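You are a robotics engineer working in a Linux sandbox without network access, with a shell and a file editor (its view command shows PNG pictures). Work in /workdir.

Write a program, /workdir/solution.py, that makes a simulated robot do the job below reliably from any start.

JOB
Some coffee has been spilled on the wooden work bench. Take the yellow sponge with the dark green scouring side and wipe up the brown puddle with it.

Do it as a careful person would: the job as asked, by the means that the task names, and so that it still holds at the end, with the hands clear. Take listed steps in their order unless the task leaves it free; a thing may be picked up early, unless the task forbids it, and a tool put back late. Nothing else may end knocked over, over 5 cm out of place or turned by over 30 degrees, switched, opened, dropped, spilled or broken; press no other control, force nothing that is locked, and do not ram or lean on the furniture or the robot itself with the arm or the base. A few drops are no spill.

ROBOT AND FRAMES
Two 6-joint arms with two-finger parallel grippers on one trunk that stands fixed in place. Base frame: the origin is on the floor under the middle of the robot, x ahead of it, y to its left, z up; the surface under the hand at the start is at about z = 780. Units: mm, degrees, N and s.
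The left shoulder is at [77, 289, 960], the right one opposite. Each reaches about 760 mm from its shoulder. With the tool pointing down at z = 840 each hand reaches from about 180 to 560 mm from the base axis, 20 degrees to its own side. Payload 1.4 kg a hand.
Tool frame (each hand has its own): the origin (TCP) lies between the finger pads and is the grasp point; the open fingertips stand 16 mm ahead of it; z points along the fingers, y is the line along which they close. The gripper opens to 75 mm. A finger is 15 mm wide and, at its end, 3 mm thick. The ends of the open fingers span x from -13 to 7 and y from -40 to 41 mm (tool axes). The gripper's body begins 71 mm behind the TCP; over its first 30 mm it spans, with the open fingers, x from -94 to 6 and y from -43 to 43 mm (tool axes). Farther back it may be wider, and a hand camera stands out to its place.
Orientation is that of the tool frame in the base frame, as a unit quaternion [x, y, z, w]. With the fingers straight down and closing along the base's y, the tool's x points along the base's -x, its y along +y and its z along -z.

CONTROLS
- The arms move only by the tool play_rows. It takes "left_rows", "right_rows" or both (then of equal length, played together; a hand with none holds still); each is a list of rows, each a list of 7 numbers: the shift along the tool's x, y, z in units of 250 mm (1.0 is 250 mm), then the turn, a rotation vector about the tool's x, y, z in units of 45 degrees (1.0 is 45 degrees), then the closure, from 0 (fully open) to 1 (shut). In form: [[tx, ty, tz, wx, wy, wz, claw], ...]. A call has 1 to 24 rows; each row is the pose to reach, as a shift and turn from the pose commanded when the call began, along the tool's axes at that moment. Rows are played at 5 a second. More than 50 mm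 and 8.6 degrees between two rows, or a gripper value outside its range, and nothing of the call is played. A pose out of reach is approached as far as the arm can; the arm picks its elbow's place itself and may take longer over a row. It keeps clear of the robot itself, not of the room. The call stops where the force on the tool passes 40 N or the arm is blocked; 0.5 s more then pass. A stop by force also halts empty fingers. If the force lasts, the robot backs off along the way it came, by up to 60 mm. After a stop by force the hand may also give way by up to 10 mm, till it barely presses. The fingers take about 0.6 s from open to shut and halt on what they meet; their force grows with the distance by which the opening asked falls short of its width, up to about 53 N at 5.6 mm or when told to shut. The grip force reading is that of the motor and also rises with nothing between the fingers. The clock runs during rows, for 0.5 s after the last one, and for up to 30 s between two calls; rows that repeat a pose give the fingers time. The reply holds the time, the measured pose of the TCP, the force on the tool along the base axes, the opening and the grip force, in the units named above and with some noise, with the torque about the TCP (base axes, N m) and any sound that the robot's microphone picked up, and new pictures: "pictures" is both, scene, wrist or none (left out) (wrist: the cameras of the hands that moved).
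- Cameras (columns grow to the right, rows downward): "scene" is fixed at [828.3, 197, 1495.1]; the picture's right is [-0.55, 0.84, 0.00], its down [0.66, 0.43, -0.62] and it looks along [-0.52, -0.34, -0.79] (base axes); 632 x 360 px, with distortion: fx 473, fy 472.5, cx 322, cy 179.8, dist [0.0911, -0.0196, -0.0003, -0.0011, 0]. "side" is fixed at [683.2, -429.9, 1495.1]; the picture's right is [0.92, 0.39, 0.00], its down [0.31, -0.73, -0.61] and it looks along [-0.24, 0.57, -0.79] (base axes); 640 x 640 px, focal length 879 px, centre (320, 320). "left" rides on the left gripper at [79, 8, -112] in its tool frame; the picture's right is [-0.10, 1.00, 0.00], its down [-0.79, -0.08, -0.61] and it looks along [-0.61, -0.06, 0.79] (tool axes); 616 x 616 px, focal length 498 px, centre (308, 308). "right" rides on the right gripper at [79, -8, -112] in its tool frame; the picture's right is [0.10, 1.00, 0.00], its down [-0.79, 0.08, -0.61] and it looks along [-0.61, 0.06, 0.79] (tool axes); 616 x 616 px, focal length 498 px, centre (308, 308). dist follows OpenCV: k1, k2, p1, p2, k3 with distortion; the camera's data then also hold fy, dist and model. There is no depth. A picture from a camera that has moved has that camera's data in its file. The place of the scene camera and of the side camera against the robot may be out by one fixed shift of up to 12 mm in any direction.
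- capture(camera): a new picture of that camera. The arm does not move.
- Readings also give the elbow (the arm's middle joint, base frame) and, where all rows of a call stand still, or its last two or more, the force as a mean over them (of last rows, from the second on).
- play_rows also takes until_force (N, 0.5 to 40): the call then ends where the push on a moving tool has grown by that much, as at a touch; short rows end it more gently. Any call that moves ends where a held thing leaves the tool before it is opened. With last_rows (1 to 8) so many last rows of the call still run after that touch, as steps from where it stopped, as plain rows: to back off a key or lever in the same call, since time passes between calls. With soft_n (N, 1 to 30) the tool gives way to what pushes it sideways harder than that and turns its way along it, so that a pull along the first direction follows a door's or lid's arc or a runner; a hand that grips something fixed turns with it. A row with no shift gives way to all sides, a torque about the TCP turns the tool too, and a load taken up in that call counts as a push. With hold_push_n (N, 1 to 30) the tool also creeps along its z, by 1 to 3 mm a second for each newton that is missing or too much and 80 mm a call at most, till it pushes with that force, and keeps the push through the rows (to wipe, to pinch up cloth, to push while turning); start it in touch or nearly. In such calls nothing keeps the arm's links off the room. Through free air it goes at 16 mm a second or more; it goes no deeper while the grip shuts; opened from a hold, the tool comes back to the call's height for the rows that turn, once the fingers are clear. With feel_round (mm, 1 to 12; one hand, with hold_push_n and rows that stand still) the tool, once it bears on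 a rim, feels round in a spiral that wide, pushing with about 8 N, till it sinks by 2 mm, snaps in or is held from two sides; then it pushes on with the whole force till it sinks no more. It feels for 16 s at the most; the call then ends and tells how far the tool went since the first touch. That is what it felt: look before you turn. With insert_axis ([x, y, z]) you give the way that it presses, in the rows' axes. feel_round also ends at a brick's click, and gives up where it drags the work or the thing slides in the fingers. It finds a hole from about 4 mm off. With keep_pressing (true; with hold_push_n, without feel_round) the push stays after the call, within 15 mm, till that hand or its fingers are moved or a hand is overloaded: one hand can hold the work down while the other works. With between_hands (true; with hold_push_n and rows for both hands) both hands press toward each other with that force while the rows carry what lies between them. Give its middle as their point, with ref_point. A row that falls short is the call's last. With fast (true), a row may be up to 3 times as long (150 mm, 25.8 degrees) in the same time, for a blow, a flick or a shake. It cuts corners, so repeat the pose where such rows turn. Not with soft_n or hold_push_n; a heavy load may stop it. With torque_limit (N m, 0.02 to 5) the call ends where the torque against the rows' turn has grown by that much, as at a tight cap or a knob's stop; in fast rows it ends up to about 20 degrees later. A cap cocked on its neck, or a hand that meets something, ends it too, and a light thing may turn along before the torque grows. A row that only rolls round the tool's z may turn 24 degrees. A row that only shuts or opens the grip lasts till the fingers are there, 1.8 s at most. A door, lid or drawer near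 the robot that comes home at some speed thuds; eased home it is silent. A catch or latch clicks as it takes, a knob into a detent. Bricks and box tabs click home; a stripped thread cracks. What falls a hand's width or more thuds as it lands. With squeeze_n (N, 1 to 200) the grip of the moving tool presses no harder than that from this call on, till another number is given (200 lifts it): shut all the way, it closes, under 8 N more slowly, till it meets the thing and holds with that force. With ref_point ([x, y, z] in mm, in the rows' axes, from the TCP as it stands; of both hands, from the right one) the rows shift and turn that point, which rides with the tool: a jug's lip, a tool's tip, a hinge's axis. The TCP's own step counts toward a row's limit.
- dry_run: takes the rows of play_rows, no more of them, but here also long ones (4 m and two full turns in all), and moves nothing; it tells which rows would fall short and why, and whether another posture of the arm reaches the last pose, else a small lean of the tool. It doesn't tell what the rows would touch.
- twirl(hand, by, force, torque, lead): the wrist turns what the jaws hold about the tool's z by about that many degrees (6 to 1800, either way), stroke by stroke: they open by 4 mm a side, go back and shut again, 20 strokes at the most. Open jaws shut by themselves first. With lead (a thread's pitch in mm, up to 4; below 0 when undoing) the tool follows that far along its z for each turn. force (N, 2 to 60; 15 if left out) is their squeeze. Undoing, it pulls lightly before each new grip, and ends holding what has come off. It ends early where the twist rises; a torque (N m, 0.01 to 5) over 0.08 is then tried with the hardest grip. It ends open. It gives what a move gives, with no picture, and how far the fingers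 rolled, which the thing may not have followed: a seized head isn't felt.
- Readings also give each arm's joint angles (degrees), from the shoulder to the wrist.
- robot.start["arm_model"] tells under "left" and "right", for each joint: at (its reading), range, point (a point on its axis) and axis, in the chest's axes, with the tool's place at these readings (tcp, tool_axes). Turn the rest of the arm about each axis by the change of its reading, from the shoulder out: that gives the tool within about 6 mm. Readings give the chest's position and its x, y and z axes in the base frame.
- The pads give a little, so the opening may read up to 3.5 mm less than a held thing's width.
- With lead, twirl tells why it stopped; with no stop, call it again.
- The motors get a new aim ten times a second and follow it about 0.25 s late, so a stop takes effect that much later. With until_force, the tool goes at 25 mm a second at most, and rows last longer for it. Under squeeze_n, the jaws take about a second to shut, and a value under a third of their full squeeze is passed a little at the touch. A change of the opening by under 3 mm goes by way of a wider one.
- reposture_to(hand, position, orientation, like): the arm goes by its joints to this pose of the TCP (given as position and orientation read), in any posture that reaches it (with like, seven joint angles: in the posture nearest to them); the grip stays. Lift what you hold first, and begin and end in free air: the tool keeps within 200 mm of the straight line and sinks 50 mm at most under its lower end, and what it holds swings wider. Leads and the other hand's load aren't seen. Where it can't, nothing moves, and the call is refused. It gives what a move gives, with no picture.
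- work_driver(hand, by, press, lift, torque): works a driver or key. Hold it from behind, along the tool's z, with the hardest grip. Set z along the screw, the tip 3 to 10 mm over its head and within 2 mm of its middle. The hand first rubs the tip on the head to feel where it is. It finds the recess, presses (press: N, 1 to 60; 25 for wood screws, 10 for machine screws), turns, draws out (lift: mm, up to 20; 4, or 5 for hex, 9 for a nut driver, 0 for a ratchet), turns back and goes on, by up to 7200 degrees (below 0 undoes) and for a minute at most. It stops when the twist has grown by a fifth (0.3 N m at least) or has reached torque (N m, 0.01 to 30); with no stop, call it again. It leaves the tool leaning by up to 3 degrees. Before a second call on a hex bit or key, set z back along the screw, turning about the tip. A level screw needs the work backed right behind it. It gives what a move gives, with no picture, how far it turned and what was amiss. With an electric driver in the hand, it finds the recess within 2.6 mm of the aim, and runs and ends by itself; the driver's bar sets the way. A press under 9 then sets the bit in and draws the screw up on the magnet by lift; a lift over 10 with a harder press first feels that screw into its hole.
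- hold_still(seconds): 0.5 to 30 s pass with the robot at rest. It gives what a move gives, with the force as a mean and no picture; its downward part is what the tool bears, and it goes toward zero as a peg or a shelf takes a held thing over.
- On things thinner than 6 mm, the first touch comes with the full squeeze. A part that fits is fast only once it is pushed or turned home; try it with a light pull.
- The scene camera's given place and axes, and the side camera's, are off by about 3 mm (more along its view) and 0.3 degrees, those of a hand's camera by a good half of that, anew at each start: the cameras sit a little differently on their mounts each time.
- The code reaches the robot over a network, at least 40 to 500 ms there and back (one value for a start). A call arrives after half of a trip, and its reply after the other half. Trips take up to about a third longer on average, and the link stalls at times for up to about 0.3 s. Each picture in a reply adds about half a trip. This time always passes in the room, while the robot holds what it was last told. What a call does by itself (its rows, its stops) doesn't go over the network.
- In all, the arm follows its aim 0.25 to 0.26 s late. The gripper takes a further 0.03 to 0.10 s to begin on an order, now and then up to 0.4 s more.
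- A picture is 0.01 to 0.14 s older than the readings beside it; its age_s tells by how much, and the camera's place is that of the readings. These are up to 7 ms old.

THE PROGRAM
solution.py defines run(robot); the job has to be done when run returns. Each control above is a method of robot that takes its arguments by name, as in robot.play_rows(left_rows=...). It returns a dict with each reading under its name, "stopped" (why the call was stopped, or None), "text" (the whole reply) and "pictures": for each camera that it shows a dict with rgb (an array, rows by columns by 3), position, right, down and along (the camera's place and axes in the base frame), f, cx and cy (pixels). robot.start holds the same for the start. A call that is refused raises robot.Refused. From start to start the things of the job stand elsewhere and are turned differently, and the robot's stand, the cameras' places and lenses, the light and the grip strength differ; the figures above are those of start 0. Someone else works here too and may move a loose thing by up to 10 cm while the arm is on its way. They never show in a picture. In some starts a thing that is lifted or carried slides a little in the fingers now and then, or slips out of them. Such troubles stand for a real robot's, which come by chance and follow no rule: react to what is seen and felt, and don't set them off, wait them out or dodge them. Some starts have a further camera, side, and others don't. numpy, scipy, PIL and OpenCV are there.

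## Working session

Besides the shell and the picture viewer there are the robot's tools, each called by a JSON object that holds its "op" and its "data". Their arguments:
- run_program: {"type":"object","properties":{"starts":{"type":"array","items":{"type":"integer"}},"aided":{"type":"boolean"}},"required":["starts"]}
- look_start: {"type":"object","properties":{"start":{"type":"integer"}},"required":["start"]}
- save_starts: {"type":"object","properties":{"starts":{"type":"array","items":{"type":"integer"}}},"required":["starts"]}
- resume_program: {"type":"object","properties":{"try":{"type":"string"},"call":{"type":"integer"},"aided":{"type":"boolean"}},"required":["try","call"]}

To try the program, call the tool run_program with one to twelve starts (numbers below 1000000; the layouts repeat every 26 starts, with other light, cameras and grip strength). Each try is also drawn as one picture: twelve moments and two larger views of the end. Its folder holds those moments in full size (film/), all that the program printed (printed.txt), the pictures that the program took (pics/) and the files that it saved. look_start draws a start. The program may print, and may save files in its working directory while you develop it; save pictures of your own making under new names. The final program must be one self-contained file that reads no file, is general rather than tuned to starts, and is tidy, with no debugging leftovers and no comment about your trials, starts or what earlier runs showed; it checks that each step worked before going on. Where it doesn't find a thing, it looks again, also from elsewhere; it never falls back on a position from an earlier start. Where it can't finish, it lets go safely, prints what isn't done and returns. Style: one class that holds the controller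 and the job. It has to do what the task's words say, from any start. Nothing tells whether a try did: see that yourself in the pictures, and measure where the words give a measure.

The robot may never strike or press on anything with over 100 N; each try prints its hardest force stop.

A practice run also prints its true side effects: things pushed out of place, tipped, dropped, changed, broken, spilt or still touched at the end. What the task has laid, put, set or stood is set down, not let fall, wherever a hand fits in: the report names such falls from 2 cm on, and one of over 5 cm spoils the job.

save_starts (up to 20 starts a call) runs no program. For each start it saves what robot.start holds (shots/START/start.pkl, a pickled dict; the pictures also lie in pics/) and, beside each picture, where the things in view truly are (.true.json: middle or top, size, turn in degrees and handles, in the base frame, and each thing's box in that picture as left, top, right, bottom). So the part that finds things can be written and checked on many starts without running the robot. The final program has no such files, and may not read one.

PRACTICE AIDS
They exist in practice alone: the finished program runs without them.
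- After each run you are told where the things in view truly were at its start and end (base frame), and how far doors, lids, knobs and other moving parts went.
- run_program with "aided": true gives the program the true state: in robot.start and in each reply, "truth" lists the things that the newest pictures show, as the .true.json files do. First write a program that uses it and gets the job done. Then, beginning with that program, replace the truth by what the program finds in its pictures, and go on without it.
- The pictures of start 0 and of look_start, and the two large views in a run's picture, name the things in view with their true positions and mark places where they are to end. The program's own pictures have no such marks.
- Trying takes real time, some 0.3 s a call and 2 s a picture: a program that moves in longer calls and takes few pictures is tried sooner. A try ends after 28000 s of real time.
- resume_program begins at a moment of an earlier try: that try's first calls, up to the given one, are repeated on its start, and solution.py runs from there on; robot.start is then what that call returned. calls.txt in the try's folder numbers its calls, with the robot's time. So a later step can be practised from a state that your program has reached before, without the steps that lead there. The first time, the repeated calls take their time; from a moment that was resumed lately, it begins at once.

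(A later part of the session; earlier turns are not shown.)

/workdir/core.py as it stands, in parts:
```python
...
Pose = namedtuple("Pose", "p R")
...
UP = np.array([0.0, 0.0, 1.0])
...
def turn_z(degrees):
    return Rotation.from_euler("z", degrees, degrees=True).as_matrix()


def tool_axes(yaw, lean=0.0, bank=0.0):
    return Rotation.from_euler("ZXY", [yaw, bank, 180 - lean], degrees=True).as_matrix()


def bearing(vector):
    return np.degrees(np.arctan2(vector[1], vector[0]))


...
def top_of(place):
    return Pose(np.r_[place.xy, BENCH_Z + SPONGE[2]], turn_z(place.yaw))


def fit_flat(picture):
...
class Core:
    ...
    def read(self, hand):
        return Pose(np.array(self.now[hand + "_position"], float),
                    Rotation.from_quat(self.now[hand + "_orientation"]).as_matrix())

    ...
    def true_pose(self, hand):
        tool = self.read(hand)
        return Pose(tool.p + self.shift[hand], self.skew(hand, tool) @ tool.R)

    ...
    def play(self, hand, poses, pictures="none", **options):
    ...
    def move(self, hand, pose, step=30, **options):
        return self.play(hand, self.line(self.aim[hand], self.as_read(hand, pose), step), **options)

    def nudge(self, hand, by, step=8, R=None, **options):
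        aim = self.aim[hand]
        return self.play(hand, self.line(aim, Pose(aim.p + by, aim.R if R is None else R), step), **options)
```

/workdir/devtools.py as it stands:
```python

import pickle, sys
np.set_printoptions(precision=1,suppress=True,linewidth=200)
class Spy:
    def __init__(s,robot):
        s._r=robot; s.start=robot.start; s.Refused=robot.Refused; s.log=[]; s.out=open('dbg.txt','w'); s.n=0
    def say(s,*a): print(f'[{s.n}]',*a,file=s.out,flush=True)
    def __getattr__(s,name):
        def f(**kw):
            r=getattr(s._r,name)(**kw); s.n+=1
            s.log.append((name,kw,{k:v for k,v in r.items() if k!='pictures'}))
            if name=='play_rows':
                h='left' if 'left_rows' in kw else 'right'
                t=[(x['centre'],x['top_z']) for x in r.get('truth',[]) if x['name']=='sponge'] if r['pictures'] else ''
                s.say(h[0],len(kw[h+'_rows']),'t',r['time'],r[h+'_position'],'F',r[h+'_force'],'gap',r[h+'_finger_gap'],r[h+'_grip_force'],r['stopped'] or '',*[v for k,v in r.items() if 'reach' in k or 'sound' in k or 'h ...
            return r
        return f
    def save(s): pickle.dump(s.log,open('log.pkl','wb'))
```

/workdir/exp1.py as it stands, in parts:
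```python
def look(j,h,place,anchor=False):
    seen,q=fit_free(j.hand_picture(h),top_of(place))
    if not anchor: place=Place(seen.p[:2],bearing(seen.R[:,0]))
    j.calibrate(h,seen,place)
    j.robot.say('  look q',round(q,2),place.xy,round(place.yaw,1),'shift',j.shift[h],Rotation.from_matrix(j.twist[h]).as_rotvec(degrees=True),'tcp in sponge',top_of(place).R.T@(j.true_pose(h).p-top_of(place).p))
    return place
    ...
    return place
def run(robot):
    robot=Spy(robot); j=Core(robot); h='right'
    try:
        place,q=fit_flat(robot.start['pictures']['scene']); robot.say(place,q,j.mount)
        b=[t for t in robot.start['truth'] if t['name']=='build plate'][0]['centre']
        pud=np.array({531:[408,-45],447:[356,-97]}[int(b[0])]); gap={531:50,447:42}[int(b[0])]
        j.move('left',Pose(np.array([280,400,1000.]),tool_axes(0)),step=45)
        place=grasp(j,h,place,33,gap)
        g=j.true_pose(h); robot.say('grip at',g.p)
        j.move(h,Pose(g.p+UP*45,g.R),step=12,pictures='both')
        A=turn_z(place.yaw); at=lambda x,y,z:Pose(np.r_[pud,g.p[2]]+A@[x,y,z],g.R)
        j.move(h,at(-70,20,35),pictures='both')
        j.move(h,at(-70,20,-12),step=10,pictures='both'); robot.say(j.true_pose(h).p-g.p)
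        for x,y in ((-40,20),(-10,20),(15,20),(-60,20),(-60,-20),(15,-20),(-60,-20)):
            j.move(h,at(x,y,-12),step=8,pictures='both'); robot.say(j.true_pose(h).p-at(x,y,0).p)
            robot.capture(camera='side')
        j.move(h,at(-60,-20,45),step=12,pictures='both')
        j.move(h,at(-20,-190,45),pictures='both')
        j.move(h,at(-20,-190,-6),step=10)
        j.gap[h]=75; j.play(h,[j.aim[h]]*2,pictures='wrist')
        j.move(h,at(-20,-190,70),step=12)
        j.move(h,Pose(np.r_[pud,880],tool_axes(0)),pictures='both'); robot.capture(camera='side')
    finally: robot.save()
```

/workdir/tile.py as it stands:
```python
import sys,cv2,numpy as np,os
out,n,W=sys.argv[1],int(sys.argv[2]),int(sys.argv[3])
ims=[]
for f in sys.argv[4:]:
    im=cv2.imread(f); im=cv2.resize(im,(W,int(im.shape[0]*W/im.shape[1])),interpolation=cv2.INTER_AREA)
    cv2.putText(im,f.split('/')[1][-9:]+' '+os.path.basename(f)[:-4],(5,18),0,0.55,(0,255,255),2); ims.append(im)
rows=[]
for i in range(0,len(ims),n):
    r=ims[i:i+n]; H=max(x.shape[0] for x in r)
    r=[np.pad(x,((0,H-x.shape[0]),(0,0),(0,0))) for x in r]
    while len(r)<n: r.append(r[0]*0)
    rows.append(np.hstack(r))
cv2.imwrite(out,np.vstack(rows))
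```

```bash
cd /workdir; cat runs/005_*/dbg.txt
```

```text
[0] Place(xy=array([580.7, -48.4]), yaw=np.float64(-0.5976242064428021)) 1.0 {'left': array([-0.9, -0.8, -0.8]), 'right': array([-0.5,  0.6, -0.5])}
[1] l 7 t 2.3 [278.1, 402.8, 996.3] F [0.5, 0.1, 0.4] gap 74.8 0.1 
[2] r 8 t 4.6 [468.9, -48.4, 901.3] F [-3.3, -2.4, 0.4] gap 74.9 0.0  ([579.0, -45.0, 796.0], 812.0)
[2]   look q 1.0 [580.7 -48.4] -0.6 shift [0.9 3.3 2.6] [-0.1 -3.9 -1.9] tcp in sponge [-110.8    2.1   91.9]
[3] r 4 t 6.3 [553.8, -49.0, 864.1] F [-12.0, -6.6, -1.5] gap 74.9 0.1  ([579.0, -45.0, 796.0], 812.0)
[3]   look q 1.0 [582.8 -48.8] -0.7 shift [0.9 3.5 2. ] [-0.3 -3.8 -1.9] tcp in sponge [-28.1   3.   54.1]
[4] r 5 t 8.2 [579.6, -53.7, 841.7] F [-12.1, -6.8, -1.1] gap 74.9 0.1  ([579.0, -45.0, 796.0], 812.0)
[4]   look q 0.99 [582.5 -48.2] -0.7 shift [0.9 3.4 2.6] [-0.2 -3.8 -1.9] tcp in sponge [-2.  -2.1 32.3]
[5] r 1 t 9.2 [580.2, -51.0, 842.1] F [-6.6, -3.2, 0.8] gap 74.9 0.1  ([579.0, -45.0, 796.0], 812.0)
[5]   look q 0.99 [581.6 -46.3] -0.5 shift [0.9 3.4 2.9] [-0.2 -3.8 -1.9] tcp in sponge [-0.4 -1.3 33. ]
[6] r 6 t 11.1 [580.5, -50.6, 807.3] F [-0.5, 0.4, 2.5] gap 74.9 0.1  ([579.0, -45.0, 796.0], 812.0)
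[7] r 1 t 12.0 [579.7, -51.9, 802.0] F [-0.3, -0.3, 2.0] gap 74.9 0.0  ([579.0, -45.0, 796.0], 812.0)
[7]   look q 0.98 [581.  -46.8] -0.7 shift [0.9 3.4 3. ] [ 0.  -3.5 -1.9] tcp in sponge [-0.4 -1.7 -7. ]
[8] r 2 t 13.3 [580.1, -51.1, 800.8] F [-1.0, 0.8, 2.7] gap 62.2 1.6 
[9] r 2 t 15.1 [580.5, -50.7, 800.8] F [-0.6, -0.7, 1.5] gap 57.0 3.8 
[10] r 2 t 17.0 [581.2, -50.7, 800.9] F [1.0, -0.6, -0.8] gap 57.0 4.7 
[11] r 2 t 18.0 [581.5, -50.5, 802.2] F [1.9, 0.3, 1.5] gap 52.1 9.0 stopped in row 2 (right hand): the held thing left the tool; the commanded pose is now the measured one ([580.0, -46.0, 797.0], 813.0)
[11] grip at [582.4 -47.1 805.1]
[12] r 4 t 20.1 [578.6, -51.9, 841.5] F [-7.5, -5.1, -0.5] gap 49.3 4.8  ([577.0, -48.0, 834.0], 851.0)
[13] r 9 t 23.2 [337.1, -28.6, 833.5] F [4.0, 4.2, 0.0] gap 53.1 2.1  ([335.0, -20.0, 825.0], 842.0)
[14] r 5 t 25.5 [339.5, -25.4, 800.4] F [-1.7, -3.3, 4.6] gap 50.8 4.7  ([337.0, -18.0, 796.0], 812.0)
[14] [-242.    25.1   -1.8]
[15] r 4 t 27.1 [361.3, -24.8, 799.4] F [-4.8, -2.1, 4.9] gap 50.5 4.7  ([357.0, -16.0, 796.0], 812.0)
[15] [-6.   3.2 -2.8]
[17] r 4 t 28.9 [394.2, -22.7, 799.5] F [-5.4, -2.9, 4.0] gap 50.5 5.0  ([390.0, -14.0, 796.0], 812.0)
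[17] [-3.1  5.6 -2.7]
[19] r 4 t 30.7 [419.0, -22.5, 799.4] F [-5.0, -1.6, 3.1] gap 50.5 4.8  ([415.0, -14.0, 796.0], 812.0)
[19] [-3.3  6.1 -2.8]
[21] r 10 t 33.6 [364.7, -19.8, 800.4] F [4.9, 3.3, 1.5] gap 50.5 4.8  ([366.0, -12.0, 796.0], 814.0)
[21] [17.4  8.1 -1.8]
[23] r 5 t 35.6 [357.8, -48.2, 799.6] F [2.8, 6.0, 0.5] gap 50.5 4.7  ([355.0, -37.0, 796.0], 814.0)
[23] [10.9 19.7 -2.6]
[25] r 10 t 38.6 [420.6, -61.3, 798.4] F [-5.9, -1.7, 3.7] gap 50.5 5.4  ([417.0, -53.0, 796.0], 812.0)
[25] [-1.3  7.3 -3.8]
[27] r 10 t 41.6 [364.5, -60.6, 799.8] F [5.6, 3.1, 0.6] gap 50.5 4.7  ([365.0, -54.0, 796.0], 814.0)
[27] [17.6  7.3 -2.4]
[29] r 5 t 43.6 [345.7, -72.1, 841.7] F [0.8, -0.2, -3.0] gap 50.7 4.6  ([344.0, -65.0, 834.0], 852.0)
[30] r 6 t 45.6 [384.9, -238.5, 845.6] F [2.7, 0.6, 0.1] gap 50.7 4.0  ([385.0, -235.0, 841.0], 858.0)
[31] r 6 t 47.6 [386.4, -238.0, 800.2] F [-1.3, 0.9, 2.5] gap 50.7 4.2 
[32] r 2 t 48.8 [385.4, -237.9, 799.4] F [-1.2, -1.1, 1.8] gap 74.9 0.0  ([387.0, -234.0, 796.0], 812.0)
[33] r 7 t 51.0 [381.7, -239.8, 867.2] F [1.0, 0.3, -3.3] gap 74.9 0.1 
[34] r 7 t 53.0 [409.7, -50.2, 882.2] F [-4.0, -2.8, -0.5] gap 74.9 0.0  ([387.0, -234.0, 796.0], 812.0)
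[0] Place(xy=array([524.2,  -5.4]), yaw=np.float64(-5.327315384094263)) 1.0 {'left': array([-0.1,  1.5,  0. ]), 'right': array([1.4, 0.1, 1.1])}
[1] l 7 t 2.1 [279.2, 400.5, 998.8] F [-4.2, -2.6, -3.3] gap 75.1 0.0 
[2] r 8 t 4.4 [413.7, 3.7, 900.5] F [2.8, 2.7, 0.9] gap 75.1 0.0  ([524.0, -11.0, 796.0], 812.0)
[2]   look q 0.98 [524.2  -5.4] -5.3 shift [-8.7 15.2  6.9] [ 0.5 -5.1 -2.8] tcp in sponge [-121.    13.2   95.4]
[3] r 4 t 5.8 [507.1, -18.7, 860.1] F [-8.9, -8.5, -0.5] gap 75.1 0.2  ([524.0, -11.0, 796.0], 812.0)
[3]   look q 0.92 [522.8  -4.4] -5.3 shift [-9.  15.2  7.1] [ 0.4 -5.3 -2.8] tcp in sponge [-24.7  -1.4  55.2]
[4] r 4 t 7.3 [527.3, -19.6, 835.3] F [-9.8, -7.6, 0.0] gap 75.1 0.1  ([524.0, -11.0, 796.0], 812.0)
[4]   look q 0.97 [523.7  -4.1] -5.4 shift [-9.  15.2  7.1] [ 0.3 -5.4 -2.8] tcp in sponge [-5.4 -0.8 30.4]
[5] r 5 t 8.9 [531.9, -17.0, 803.2] F [-0.4, -0.5, 2.3] gap 75.1 0.0  ([524.0, -11.0, 796.0], 812.0)
[6] r 1 t 9.7 [531.1, -17.3, 797.1] F [0.5, 0.9, 0.9] gap 75.1 0.0  ([524.0, -11.0, 796.0], 812.0)
[6]   look q 0.93 [522.6  -4.2] -5.5 shift [-9.1 15.2  8.1] [ 0.6 -5.2 -2.8] tcp in sponge [-0.7  2.  -6.8]
[7] r 2 t 11.0 [531.7, -17.3, 796.3] F [-6.4, -3.8, 1.2] gap 62.4 1.5 
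[8] r 2 t 13.0 [531.4, -16.4, 796.6] F [-7.4, -5.6, 3.5] gap 56.7 4.3 
[9] r 2 t 14.8 [532.0, -16.1, 797.0] F [-3.6, -2.1, 0.5] gap 57.3 3.1 stopped in row 2 (right hand): the held thing left the tool; the commanded pose is now the measured one
[10] r 2 t 15.7 [532.4, -15.8, 797.2] F [0.7, 0.1, 1.5] gap 50.9 5.1 stopped in row 2 (right hand): the held thing left the tool; the commanded pose is now the measured one
[11] r 2 t 16.6 [532.5, -15.3, 797.4] F [-1.0, -0.8, -0.6] gap 50.0 5.9 stopped in row 2 (right hand): the held thing left the tool; the commanded pose is now the measured one
[12] r 2 t 17.5 [532.7, -15.4, 797.5] F [-0.4, -0.6, -0.4] gap 45.8 5.7 stopped in row 2 (right hand): the held thing left the tool; the commanded pose is now the measured one ([525.0, -8.0, 796.0], 813.0)
[12] grip at [523.7  -0.2 804.6]
[13] r 4 t 19.0 [530.4, -18.2, 831.8] F [0.4, -0.1, -3.6] gap 42.7 6.6  ([523.0, -10.0, 827.0], 846.0)
[14] r 9 t 21.4 [299.2, -82.5, 830.9] F [2.9, 2.9, -1.5] gap 42.7 6.5  ([292.0, -73.0, 827.0], 845.0)
[15] r 5 t 22.7 [297.2, -84.0, 818.9] F [1.0, -0.9, 2.2] gap 42.7 6.6  row 3 (row 3: the arm would meet the robot's body; short by 11.0 mm and 0.0 degrees) ([290.0, -74.0, 815.0], 833.0)
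[15] [-235.5  -68.6   21.4]
[16] r 6 t 23.6 [297.5, -83.6, 817.4] F [-0.4, -2.0, -0.1] gap 42.7 5.9  row 1 (row 1: the arm would meet the robot's body; short by 7.0 mm and 0.0 degrees) ([291.0, -74.0, 813.0], 832.0)
[16] [-29.6   4.9  19.9]
[18] r 9 t 24.5 [297.9, -84.1, 816.9] F [-0.5, -1.0, 2.3] gap 42.7 6.9  row 1 (row 1: the arm would meet the robot's body; short by 7.0 mm and 0.0 degrees) ([291.0, -74.0, 813.0], 831.0)
[18] [-59.1   7.2  19.4]
[20] r 12 t 27.7 [374.0, -91.4, 791.5] F [-8.9, -2.7, 7.4] gap 43.4 7.8  ([366.0, -82.0, 796.0], 813.0)
[20] [-7.8  2.3 -6. ]
[22] r 10 t 30.4 [337.1, -82.5, 793.5] F [4.4, 0.3, 2.9] gap 43.4 7.2  row 10 (row 10: the arm would meet the robot's body; short by 8.0 mm and 0.0 degrees) ([333.0, -74.0, 796.0], 813.0)
[22] [29.9  4.2 -4. ]
[24] r 7 t 31.4 [337.0, -82.5, 793.5] F [3.8, 0.7, 2.3] gap 43.4 7.4  row 1 (row 1: the arm would meet the robot's body; short by 8.0 mm and 1.0 degrees) ([333.0, -74.0, 796.0], 813.0)
[24] [33.6 44.  -4. ]
[26] r 9 t 33.9 [344.7, -91.6, 793.5] F [-15.6, 5.0, 18.3] gap 42.4 4.0  ([336.0, -80.0, 797.0], 817.0)
[26] [-33.4  41.9  -4. ]
[28] r 10 t 36.1 [337.8, -107.6, 791.6] F [3.7, 3.4, 2.0] gap 42.8 7.3  row 7 (row 7: the arm would meet the robot's body; short by 7.0 mm and 0.0 degrees) ([333.0, -95.0, 796.0], 813.0)
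[28] [34.4 18.9 -5.9]
[30] r 6 t 37.0 [336.4, -109.1, 792.0] F [3.0, 3.5, 1.8] gap 42.8 6.7  row 1 (row 1: the arm would meet the robot's body; short by 9.0 mm and 1.0 degrees) ([332.0, -97.0, 796.0], 813.0)
[31] r 7 t 39.1 [302.9, -320.5, 844.6] F [1.4, 0.9, -3.6] gap 43.0 7.0  ([302.0, -322.0, 843.0], 865.0)
[32] r 6 t 40.9 [301.9, -325.5, 801.0] F [0.1, 0.7, 3.3] gap 42.7 6.1 
[33] r 2 t 42.1 [300.4, -325.8, 799.0] F [-0.4, 1.1, 0.6] gap 74.7 0.0  ([300.0, -329.0, 796.0], 812.0)
[34] r 7 t 44.1 [306.0, -318.1, 869.6] F [0.3, -1.8, -3.4] gap 74.7 0.0 
[35] r 7 t 46.1 [345.7, -134.3, 856.6] F [-5.4, -4.5, 0.1] gap 74.7 0.0  ([300.0, -329.0, 796.0], 812.0)
```

```bash
cd /workdir; R=runs/005_start16/pics; Q=runs/005_start18/pics; python3 tile.py pics/t.png 4 440 $R/007_right.png $R/012_right.png $R/013_right.png $R/019_right.png $R/022_side.png $R/028_side.png $R/034_right.png $R/035_side.png $Q/013_right.png $Q/027_side.png $Q/035_right.png $Q/036_side.png
```

```text
[ WARN:0@0.010] global loadsave.cpp:275 findDecoder imread_('runs/005_start16/pics/007_right.png'): can't open/read file: check file path/integrity
Traceback (most recent call last):
  File "/workdir/tile.py", line 5, in <module>
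    im=cv2.imread(f); im=cv2.resize(im,(W,int(im.shape[0]*W/im.shape[1])),interpolation=cv2.INTER_AREA)
                                              ^^^^^^^^
AttributeError: 'NoneType' object has no attribute 'shape'
```

View /workdir/pics/t.png

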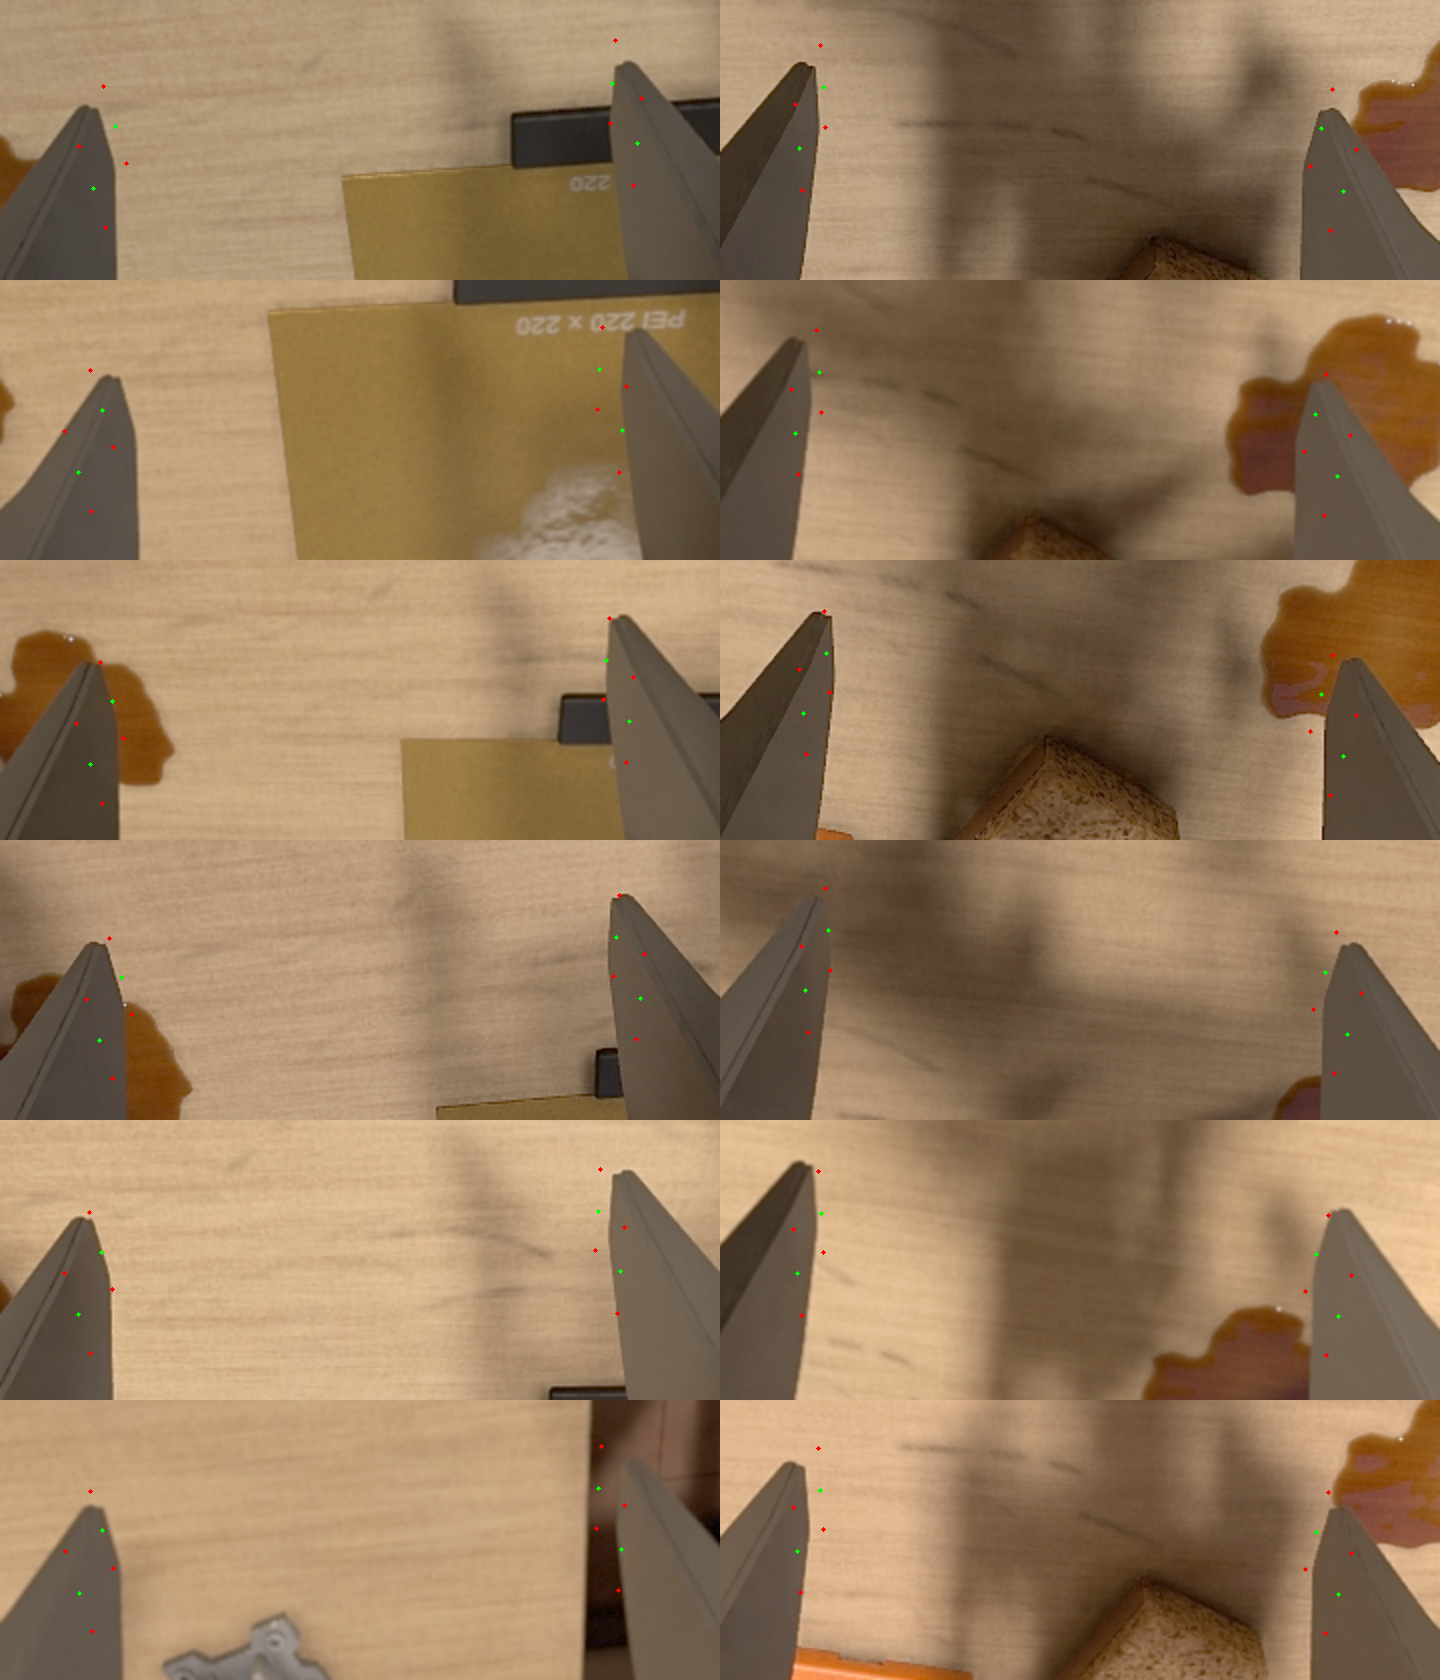

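```bash
cd /workdir; ls runs/005_start16/pics/*.png runs/005_start18/pics/*.png | xargs -n1 basename | tr '\n' ' '; ls runs/005_start16; df -h . | tail -1
```

```text
000_left.png 000_right.png 000_scene.png 000_side.png 002_right.png 002_scene.png 003_right.png 004_right.png 005_right.png 006_right.png 008_right.png 013_right.png 013_scene.png 014_right.png 014_scene.png 015_right.png 015_scene.png 016_right.png 016_scene.png 017_right.png 017_scene.png 018_side.png 019_right.png 019_scene.png 020_side.png 021_right.png 021_scene.png 022_side.png 023_right.png 023_scene.png 024_side.png 025_right.png 025_scene.png 026_side.png 027_right.png 027_scene.png 028_side.png 029_right.png 029_scene.png 030_side.png 031_right.png 031_scene.png 032_right.png 032_scene.png 034_right.png 037_right.png 037_scene.png 038_side.png 000_left.png 000_right.png 000_scene.png 000_side.png 002_right.png 002_scene.png 003_right.png 004_right.png 005_right.png 006_right.png 014_right.png 014_scene.png 015_right.png 015_scene.png 016_right.png 016_scene.png 017_right.png 017_scene.png 018_right.png 018_scene.png 019_side.png 020_right.png 020_scene.png 021_side.png 022_right.png 022_scene.png 023_side.png 024_right.png 024_scene.png 025_side.png 026_right.png 026_scene.png 027_side.png 028_right.png 028_scene.png 029_side.png 030_right.png 030_scene.png 031_side.png 032_right.png 032_scene.png 033_right.png 033_scene.png 035_right.png 038_right.png 038_scene.png 039_side.png calls.txt
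dbg.txt
film
film.png
log.pkl
pics
printed.txt
solution.py
/dev/vda        252G  1.9G   80G   3% /
```

```bash
cd /workdir; R=runs/005_start16/pics; Q=runs/005_start18/pics; python3 tile.py pics/t1.png 4 400 $R/008_right.png $R/014_right.png $R/015_right.png $R/021_right.png $R/024_side.png $R/030_side.png $R/037_right.png $R/038_side.png $Q/015_right.png $Q/029_side.png $Q/038_right.png $Q/039_side.png; sed -n 5,16p runs/005_start16/calls.txt; python3 - <<'E'
import pickle
L=pickle.load(open('runs/005_start18/log.pkl','rb'))
for i in (14,21,27): print(L[i][2]['right_joint angles'],L[i][2]['right_position'],L[i][2]['right_orientation'],L[i][2]['text'].split('\n')[:2])
E
```

```text
5 9.2 s play_rows
6 11.1 s play_rows
7 12.0 s play_rows
8 13.3 s play_rows
9 15.1 s play_rows
10 17.0 s play_rows
11 18.0 s play_rows
12 20.1 s play_rows
13 23.2 s play_rows
14 25.5 s play_rows
15 27.1 s play_rows
16 27.4 s capture
[50.4, 13.5, 0.0, 130.5, 18.5, 116.4, 47.4] [297.2, -84.0, 818.9] [0.01, 0.963, -0.036, 0.268] ['time: 22.7', 'left_position: [280.0, 401.1, 999.1]']
[46.7, 20.8, 0.0, 130.0, 6.1, 118.4, 44.0] [337.1, -82.5, 793.5] [0.026, 0.951, -0.031, 0.307] ['time: 30.4', 'left_position: [280.0, 401.1, 999.1]']
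[39.9, 17.3, 0.0, 135.0, 2.3, 109.4, 36.9] [337.8, -107.6, 791.6] [0.011, 0.962, 0.006, 0.272] ['time: 36.1', 'left_position: [280.0, 401.1, 999.1]']
```

View /workdir/pics/t1.png

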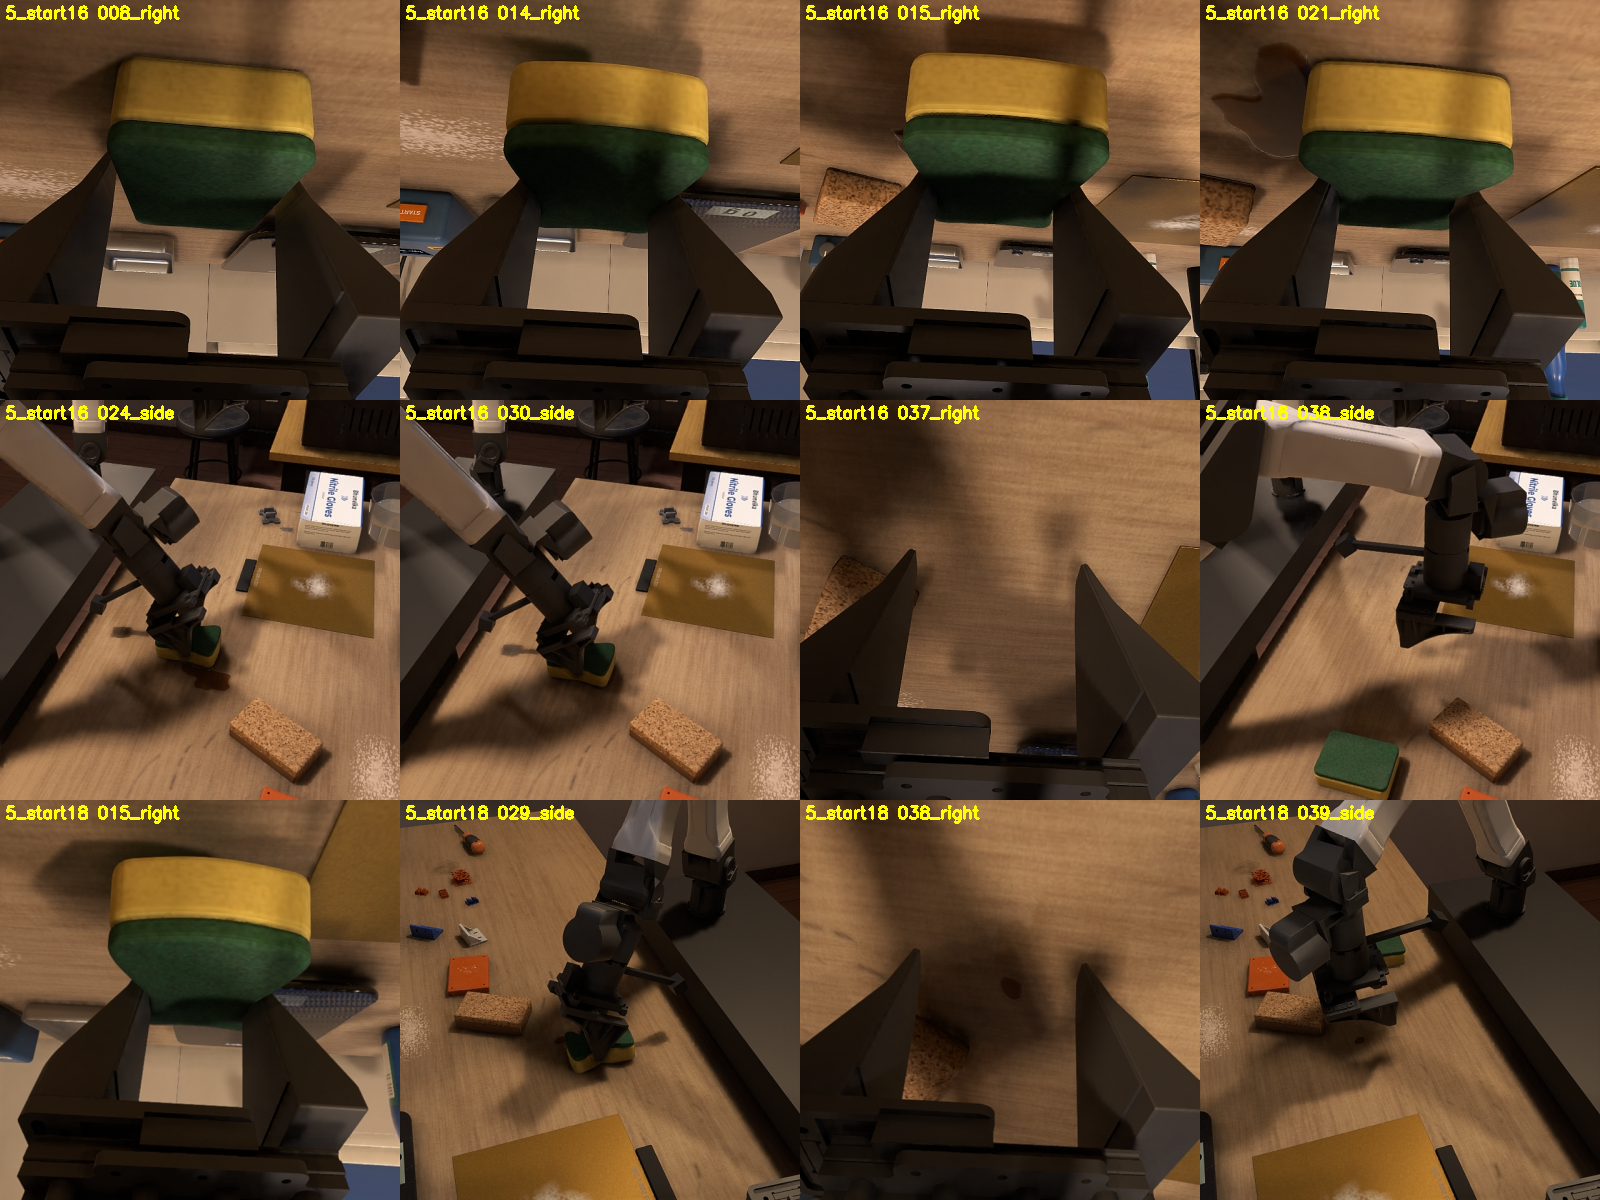

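```bash
cd /workdir; python3 - <<'E'
s=open('devtools.py').read()
s=s.replace("s.log.append((name,kw,{k:v for k,v in r.items() if k!='pictures'}))","""s.log.append((name,kw,r))
            for c,p in r['pictures'].items(): cv2.imwrite(f'p{s.n:03d}_{c}.jpg',p['rgb'][:,:,::-1])""")
s=s.replace("def save(s): pickle.dump(s.log,open('log.pkl','wb'))","""def save(s):
        pack=lambda r:dict(r,pictures={c:dict(p,rgb=cv2.imencode('.png',p['rgb'])[1]) for c,p in r['pictures'].items()})
        pickle.dump([('start',{},pack(s.start))]+[(a,b,pack(r)) for a,b,r in s.log],open('log.pkl','wb'))""")
open('devtools.py','w').write(s)
s=open('exp1.py').read()
open('exp0.py','w').write(s[:s.index('def run(')])
E
cat > exp2.py <<'E'
def run(robot):
    robot=Spy(robot); j=Core(robot); h='right'
    try:
        place,q=fit_flat(robot.start['pictures']['scene']); robot.say(place,q,j.mount)
        j.move('left',Pose(np.array([280,400,1000.]),tool_axes(0)),step=45)
        first=place.xy[1]>-82
        if first:
          for z in (770,800,830,860,890,920):
           for lean in (35,):
            a=j.aim[h]; P=[Pose(np.array([420,-100,950.]),tool_axes(0,lean)),Pose(np.array([420,-100,z*1.]),tool_axes(0,lean))]+[Pose(np.array([x,-100,z*1.]),tool_axes(0,lean)) for x in range(350,260,-5)]
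            rows=[np.r_[a.R.T@(p-a.p)/250,Rotation.from_matrix(a.R.T@R).as_rotvec(degrees=True)/45,0].tolist() for p,R in P]
            robot.say(z,lean,robot.dry_run(right_rows=rows)['text'][:260])
        yaw=bearing(place.xy-j.base[h][:2]); R=tool_axes(yaw,42); A=turn_z(yaw)
        def goal(back,up): return Pose(top_of(place).p+A@[-back,0,up],R)
        j.move(h,goal(110,85),pictures='both'); place=look(j,h,place,True)
        j.gap[h]=55 if first else 75
        j.move(h,goal(30,35),pictures='wrist'); place=look(j,h,place)
        e=goal(15,30).p-j.true_pose(h).p
        if not first: e+=A@[0,22,0]
        j.nudge(h,e,pictures='wrist')
        j.nudge(h,-UP*30,pictures='wrist'); robot.say(j.true_pose(h).p-top_of(place).p)
        j.nudge(h,-UP*10,pictures='both'); robot.say(j.true_pose(h).p-top_of(place).p)
        j.gap[h]=15; j.play(h,[j.aim[h]]*3,pictures='both')
        j.nudge(h,UP*60,pictures='both'); robot.say(j.true_pose(h).p-top_of(place).p)
        j.move(h,Pose(np.array([570,-10,845.]),tool_axes(yaw+40,42)),pictures='both')
        j.move(h,Pose(np.array([570,-10,815.]),tool_axes(yaw+40,42)),pictures='both')
        j.gap[h]=75; j.play(h,[j.aim[h]]*3,pictures='both')
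        j.nudge(h,UP*60,pictures='both')
    finally: robot.save()
E
cat core.py devtools.py exp0.py exp2.py > solution.py
```

```text
(no output)
```

{"op": "run_program", "data": {"starts": [24,19], "aided": true}}

```text
start 24: the program ran to its end; ended at 27 s after 18 calls; force stops 0; side effects: sponge was laid on the spill, not wiped over it; picture: runs/006_start24/film.png
truly, at the start (base frame, mm): sponge middle [671.0, -71.0, 796.0]; sanding block middle [525.0, -155.0, 795.0], turned -28.0 degrees; build plate middle [574.0, 166.0, 783.0], turned -90.0 degrees; printed cover middle [550.0, -280.0, 787.0], turned -98.0 degrees; resin gimbal plate middle [470.0, 386.0, 790.0], turned -70.0 degrees; printed bracket middle [525.0, -405.0, 793.0], turned -75.0 degrees; box of nitrile gloves middle [600.0, 396.0, 813.0], turned -90.0 degrees
truly, at the end (base frame, mm): sponge middle [670.0, -72.0, 796.0]; sanding block middle [525.0, -155.0, 795.0], turned -28.0 degrees; build plate middle [574.0, 166.0, 783.0], turned -90.0 degrees; bench scale tare button middle [764.0, 1.0, 799.0], slid to -0.0 (shut 0.0, open 2.0); printed cover middle [550.0, -280.0, 787.0], turned -98.0 degrees; resin gimbal plate middle [470.0, 386.0, 790.0], turned -70.0 degrees; bench scale middle [850.0, 56.0, 789.0], turned -90.0 degrees; charger start button middle [769.0, -224.0, 808.0], slid to -0.0 (shut 0.0, open 2.0); glue stick middle [790.0, 231.0, 828.0], turned -90.0 degrees; steel charging tray middle [870.0, -110.0, 791.0], turned -90.0 degrees; charger mode dial middle [760.0, -276.0, 808.0], turned to 0.0 degrees (shut 0.0, open 180.0); battery charger middle [830.0, -250.0, 807.0], turned -90.0 degrees; box of nitrile gloves middle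 [600.0, 396.0, 813.0], turned -90.0 degrees; printed bracket middle [525.0, -405.0, 793.0], turned -75.0 degrees; spray bottle middle [910.0, 255.0, 915.0], turned -150.0 degrees; wash tub middle [740.0, 386.0, 825.0], turned -90.0 degrees
truly, parts that move: charger start button slides from 0 (shut) to 2 (open) mm: -0 at the start, -0 to -0 on the way, -0 at the end; bench scale tare button slides from 0 (shut) to 2 (open) mm: -0 at the start, -0 to -0 on the way, -0 at the end; charger mode dial turns from 0 (shut) to 180 (open) degrees: 0 at the start, 0 to 0 on the way, 0 at the end

start 19: the program ran to its end; ended at 22 s after 12 calls; force stops 0; side effects: sponge was laid on the spill, not wiped over it; picture: runs/006_start19/film.png
truly, at the start (base frame, mm): sponge middle [675.0, -92.0, 796.0]; sanding block middle [525.0, -155.0, 795.0], turned -28.0 degrees; build plate middle [574.0, 165.0, 783.0], turned -90.0 degrees; printed cover middle [550.0, -280.0, 787.0], turned -98.0 degrees; printed bracket middle [525.0, -405.0, 793.0], turned -75.0 degrees; box of nitrile gloves middle [600.0, 395.0, 813.0], turned -90.0 degrees
truly, at the end (base frame, mm): sponge middle [676.0, -90.0, 796.0]; sanding block middle [525.0, -155.0, 795.0], turned -28.0 degrees; build plate middle [574.0, 165.0, 783.0], turned -90.0 degrees; bench scale tare button middle [764.0, 0.0, 799.0], slid to -0.0 (shut 0.0, open 2.0); printed cover middle [550.0, -280.0, 787.0], turned -98.0 degrees; resin gimbal plate middle [470.0, 385.0, 790.0], turned -70.0 degrees; charger start button middle [769.0, -224.0, 808.0], slid to -0.0 (shut 0.0, open 2.0); bench scale middle [850.0, 55.0, 789.0], turned -90.0 degrees; charger mode dial middle [760.0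, -276.0, 808.0], turned to 0.0 degrees (shut 0.0, open 180.0); steel charging tray middle [870.0, -110.0, 791.0], turned -90.0 degrees; glue stick middle [790.0, 230.0, 828.0], turned -90.0 degrees; battery charger middle [830.0, -250.0, 807.0], turned -90.0 degrees; box of nitrile gloves middle [600.0, 395.0, 813.0], turned -90.0 degrees; printed bracket middle [525.0, -405.0, 793.0], turned -75.0 degrees; wash tub middle [740.0, 385.0, 825.0], turned -90.0 degrees; spray bottle middle [910.0, 255.0, 915.0], turned -150.0 degrees
truly, parts that move: charger start button slides from 0 (shut) to 2 (open) mm: -0 at the start, -0 to -0 on the way, -0 at the end; bench scale tare button slides from 0 (shut) to 2 (open) mm: -0 at the start, -0 to -0 on the way, -0 at the end; charger mode dial turns from 0 (shut) to 180 (open) degrees: 0 at the start, 0 to 0 on the way, 0 at the end
```

```bash
cd /workdir; cat runs/006_*/dbg.txt; ls runs/006_*/*.jpg | xargs -n1 basename | tr '\n' ' '
```

```text
[0] Place(xy=array([686.9, -92. ]), yaw=np.float64(-66.67050818733401)) 1.0 {'left': array([-0.1, -1. , -0.2]), 'right': array([ 1.1, -0.9,  0.9])}
[1] l 7 t 2.1 [279.6, 400.0, 999.4] F [-3.3, -1.7, -2.1] gap 75.0 0.0 
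[2] r 10 t 4.7 [578.6, -128.0, 899.3] F [-6.7, -1.8, -0.4] gap 75.3 0.0  ([675.0, -92.0, 796.0], 812.0)
[2]   look q 0.94 [686.9 -92. ] -66.7 shift [ 8.4 -1.3 -4.2] [-0.7  2.  -0.7] tcp in sponge [  -5.3 -106.5   83.1]
[3] r 3 t 6.0 [651.1, -101.0, 856.8] F [-13.4, -3.2, 0.0] gap 75.3 0.0  ([675.0, -92.0, 796.0], 812.0)
[3]   look q 0.92 [684.6 -92.2] -66.7 shift [ 8.6 -1.2 -5.9] [-0.8  2.5 -0.7] tcp in sponge [ -0.7 -26.8  38.9]
[4] r 4 t 7.5 [654.9, -74.4, 848.1] F [-8.4, -3.0, 0.4] gap 75.3 0.0  ([675.0, -92.0, 796.0], 812.0)
[5] r 4 t 9.0 [658.5, -73.0, 830.4] F [-4.8, -2.3, 3.5] gap 75.3 0.0  ([676.0, -92.0, 796.0], 813.0)
[5] [-17.5  18.   12.5]
[6] r 2 t 10.0 [661.0, -72.3, 827.2] F [0.0, -0.5, 5.0] gap 75.3 0.0  ([676.0, -92.0, 796.0], 814.0)
[6] [-15.   18.7   9.3]
[7] r 3 t 12.0 [667.0, -69.3, 833.9] F [-6.8, -3.1, 1.3] gap 18.2 1.2 stopped in row 2 (right hand): the held thing left the tool; the commanded pose is now the measured one ([682.0, -95.0, 797.0], 817.0)
[8] r 8 t 14.9 [662.8, -69.4, 875.4] F [-0.7, 0.0, -2.5] gap 15.1 0.1  ([676.0, -90.0, 796.0], 812.0)
[8] [-13.2  21.6  57.5]
[9] r 6 t 16.9 [560.3, -11.0, 839.4] F [9.6, 4.5, -2.1] gap 15.1 0.0  ([676.0, -90.0, 796.0], 812.0)
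[10] r 1 t 17.8 [562.9, -9.3, 826.6] F [3.5, 1.5, 2.1] gap 15.1 0.1  ([676.0, -90.0, 796.0], 812.0)
[11] r 3 t 19.5 [560.6, -9.3, 822.4] F [-5.8, -3.2, 1.7] gap 75.1 0.0  ([676.0, -90.0, 796.0], 812.0)
[12] r 8 t 21.8 [556.8, -11.5, 864.3] F [-0.1, -0.4, -2.1] gap 75.1 0.0  ([676.0, -90.0, 796.0], 812.0)
[0] Place(xy=array([669.6, -80.6]), yaw=np.float64(-68.84047332662658)) 1.0 {'left': array([1.7, 0.4, 1.4]), 'right': array([ 0.4, -0.3,  0.3])}
[1] l 7 t 2.1 [279.3, 400.2, 999.5] F [-2.6, -1.6, -2.6] gap 74.8 0.1 
[2] 770 35 right hand would fall short: row 10, 11, 12, 13, 14, 15, 16, 17, 18, 19, 20 (row 10: the arm would meet the robot's body; short by 3.0 mm and 0.0 degrees; no clear posture reaches the last pose from here; it does with the tool turned by [0.0, 30.0, 0.0] degree
[3] 800 35 right hand would fall short: row 10, 11, 12, 13, 14, 15, 16, 17, 18, 19, 20 (row 10: the arm would meet the robot's body; short by 3.0 mm and 0.0 degrees; no clear posture reaches the last pose from here; it does with the tool turned by [0.0, 15.0, 0.0] degree
[4] 830 35 every row is in reach
[5] 860 35 every row is in reach
[6] 890 35 every row is in reach
[7] 920 35 every row is in reach
[8] r 10 t 6.4 [562.9, -118.8, 900.0] F [0.9, 0.8, 0.9] gap 75.1 0.1  ([671.0, -71.0, 796.0], 812.0)
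[8]   look q 0.95 [669.6 -80.6] -68.8 shift [-3.7 -7.2  5.1] [-1.1  0.   0.7] tcp in sponge [   2.5 -119.3   93.1]
[9] r 4 t 8.2 [645.8, -84.5, 847.6] F [-13.0, -3.9, 0.0] gap 55.4 0.1  ([671.0, -71.0, 796.0], 812.0)
[9]   look q 0.98 [667.9 -78. ] -68.8 shift [-3.9 -7.4  3. ] [-1.  -0.3  0.7] tcp in sponge [  3.6 -29.2  38.6]
[10] r 3 t 9.7 [658.1, -77.1, 839.2] F [-15.4, -7.2, 0.3] gap 55.4 0.1  ([671.0, -71.0, 796.0], 812.0)
[11] r 4 t 11.4 [663.0, -74.3, 824.0] F [-0.4, -0.5, 3.8] gap 55.4 0.1  ([673.0, -70.0, 796.0], 812.0)
[11] [-8.8 -3.7 15. ]
[12] r 2 t 12.8 [665.8, -73.3, 821.4] F [-0.7, -1.4, 5.4] gap 55.4 0.1  ([674.0, -70.0, 796.0], 813.0)
[12] [-6.  -2.7 12.4]
[13] r 3 t 16.0 [668.6, -71.4, 820.3] F [-6.8, -2.7, 3.8] gap 14.1 2.0  ([674.0, -70.0, 796.0], 814.0)
[14] r 8 t 19.1 [654.1, -76.5, 837.8] F [-0.6, -0.6, -2.1] gap 14.7 0.1  ([670.0, -72.0, 796.0], 812.0)
[14] [-17.7  -5.9  28.8]
[15] r 6 t 21.3 [575.2, -4.8, 834.1] F [0.2, 0.9, -1.1] gap 14.7 0.1  ([670.0, -72.0, 796.0], 812.0)
[16] r 1 t 22.4 [578.1, -2.2, 825.2] F [4.5, 0.9, 2.2] gap 14.7 0.1  ([670.0, -72.0, 796.0], 812.0)
[17] r 3 t 24.4 [576.5, -3.2, 819.3] F [0.7, -0.2, 0.5] gap 75.1 0.0  ([670.0, -72.0, 796.0], 812.0)
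[18] r 8 t 27.0 [571.9, -5.3, 858.6] F [0.1, -0.3, -2.0] gap 75.1 0.0  ([670.0, -72.0, 796.0], 812.0)
p002_right.jpg p002_scene.jpg p003_right.jpg p004_right.jpg p005_right.jpg p006_right.jpg p006_scene.jpg p007_right.jpg p007_scene.jpg p008_right.jpg p008_scene.jpg p009_right.jpg p009_scene.jpg p010_right.jpg p010_scene.jpg p011_right.jpg p011_scene.jpg p012_right.jpg p012_scene.jpg p008_right.jpg p008_scene.jpg p009_right.jpg p010_right.jpg p011_right.jpg p012_right.jpg p012_scene.jpg p013_right.jpg p013_scene.jpg p014_right.jpg p014_scene.jpg p015_right.jpg p015_scene.jpg p016_right.jpg p016_scene.jpg p017_right.jpg p017_scene.jpg p018_right.jpg p018_scene.jpg 
```

```bash
cd /workdir; R=runs/006_start24; Q=runs/006_start19; python3 tile.py pics/t2.png 4 360 $R/p010_right.jpg $R/p012_right.jpg $R/p013_right.jpg $R/p013_scene.jpg $Q/p004_right.jpg $Q/p006_right.jpg $Q/p007_right.jpg $Q/p007_scene.jpg
```

```text
(no output)
```

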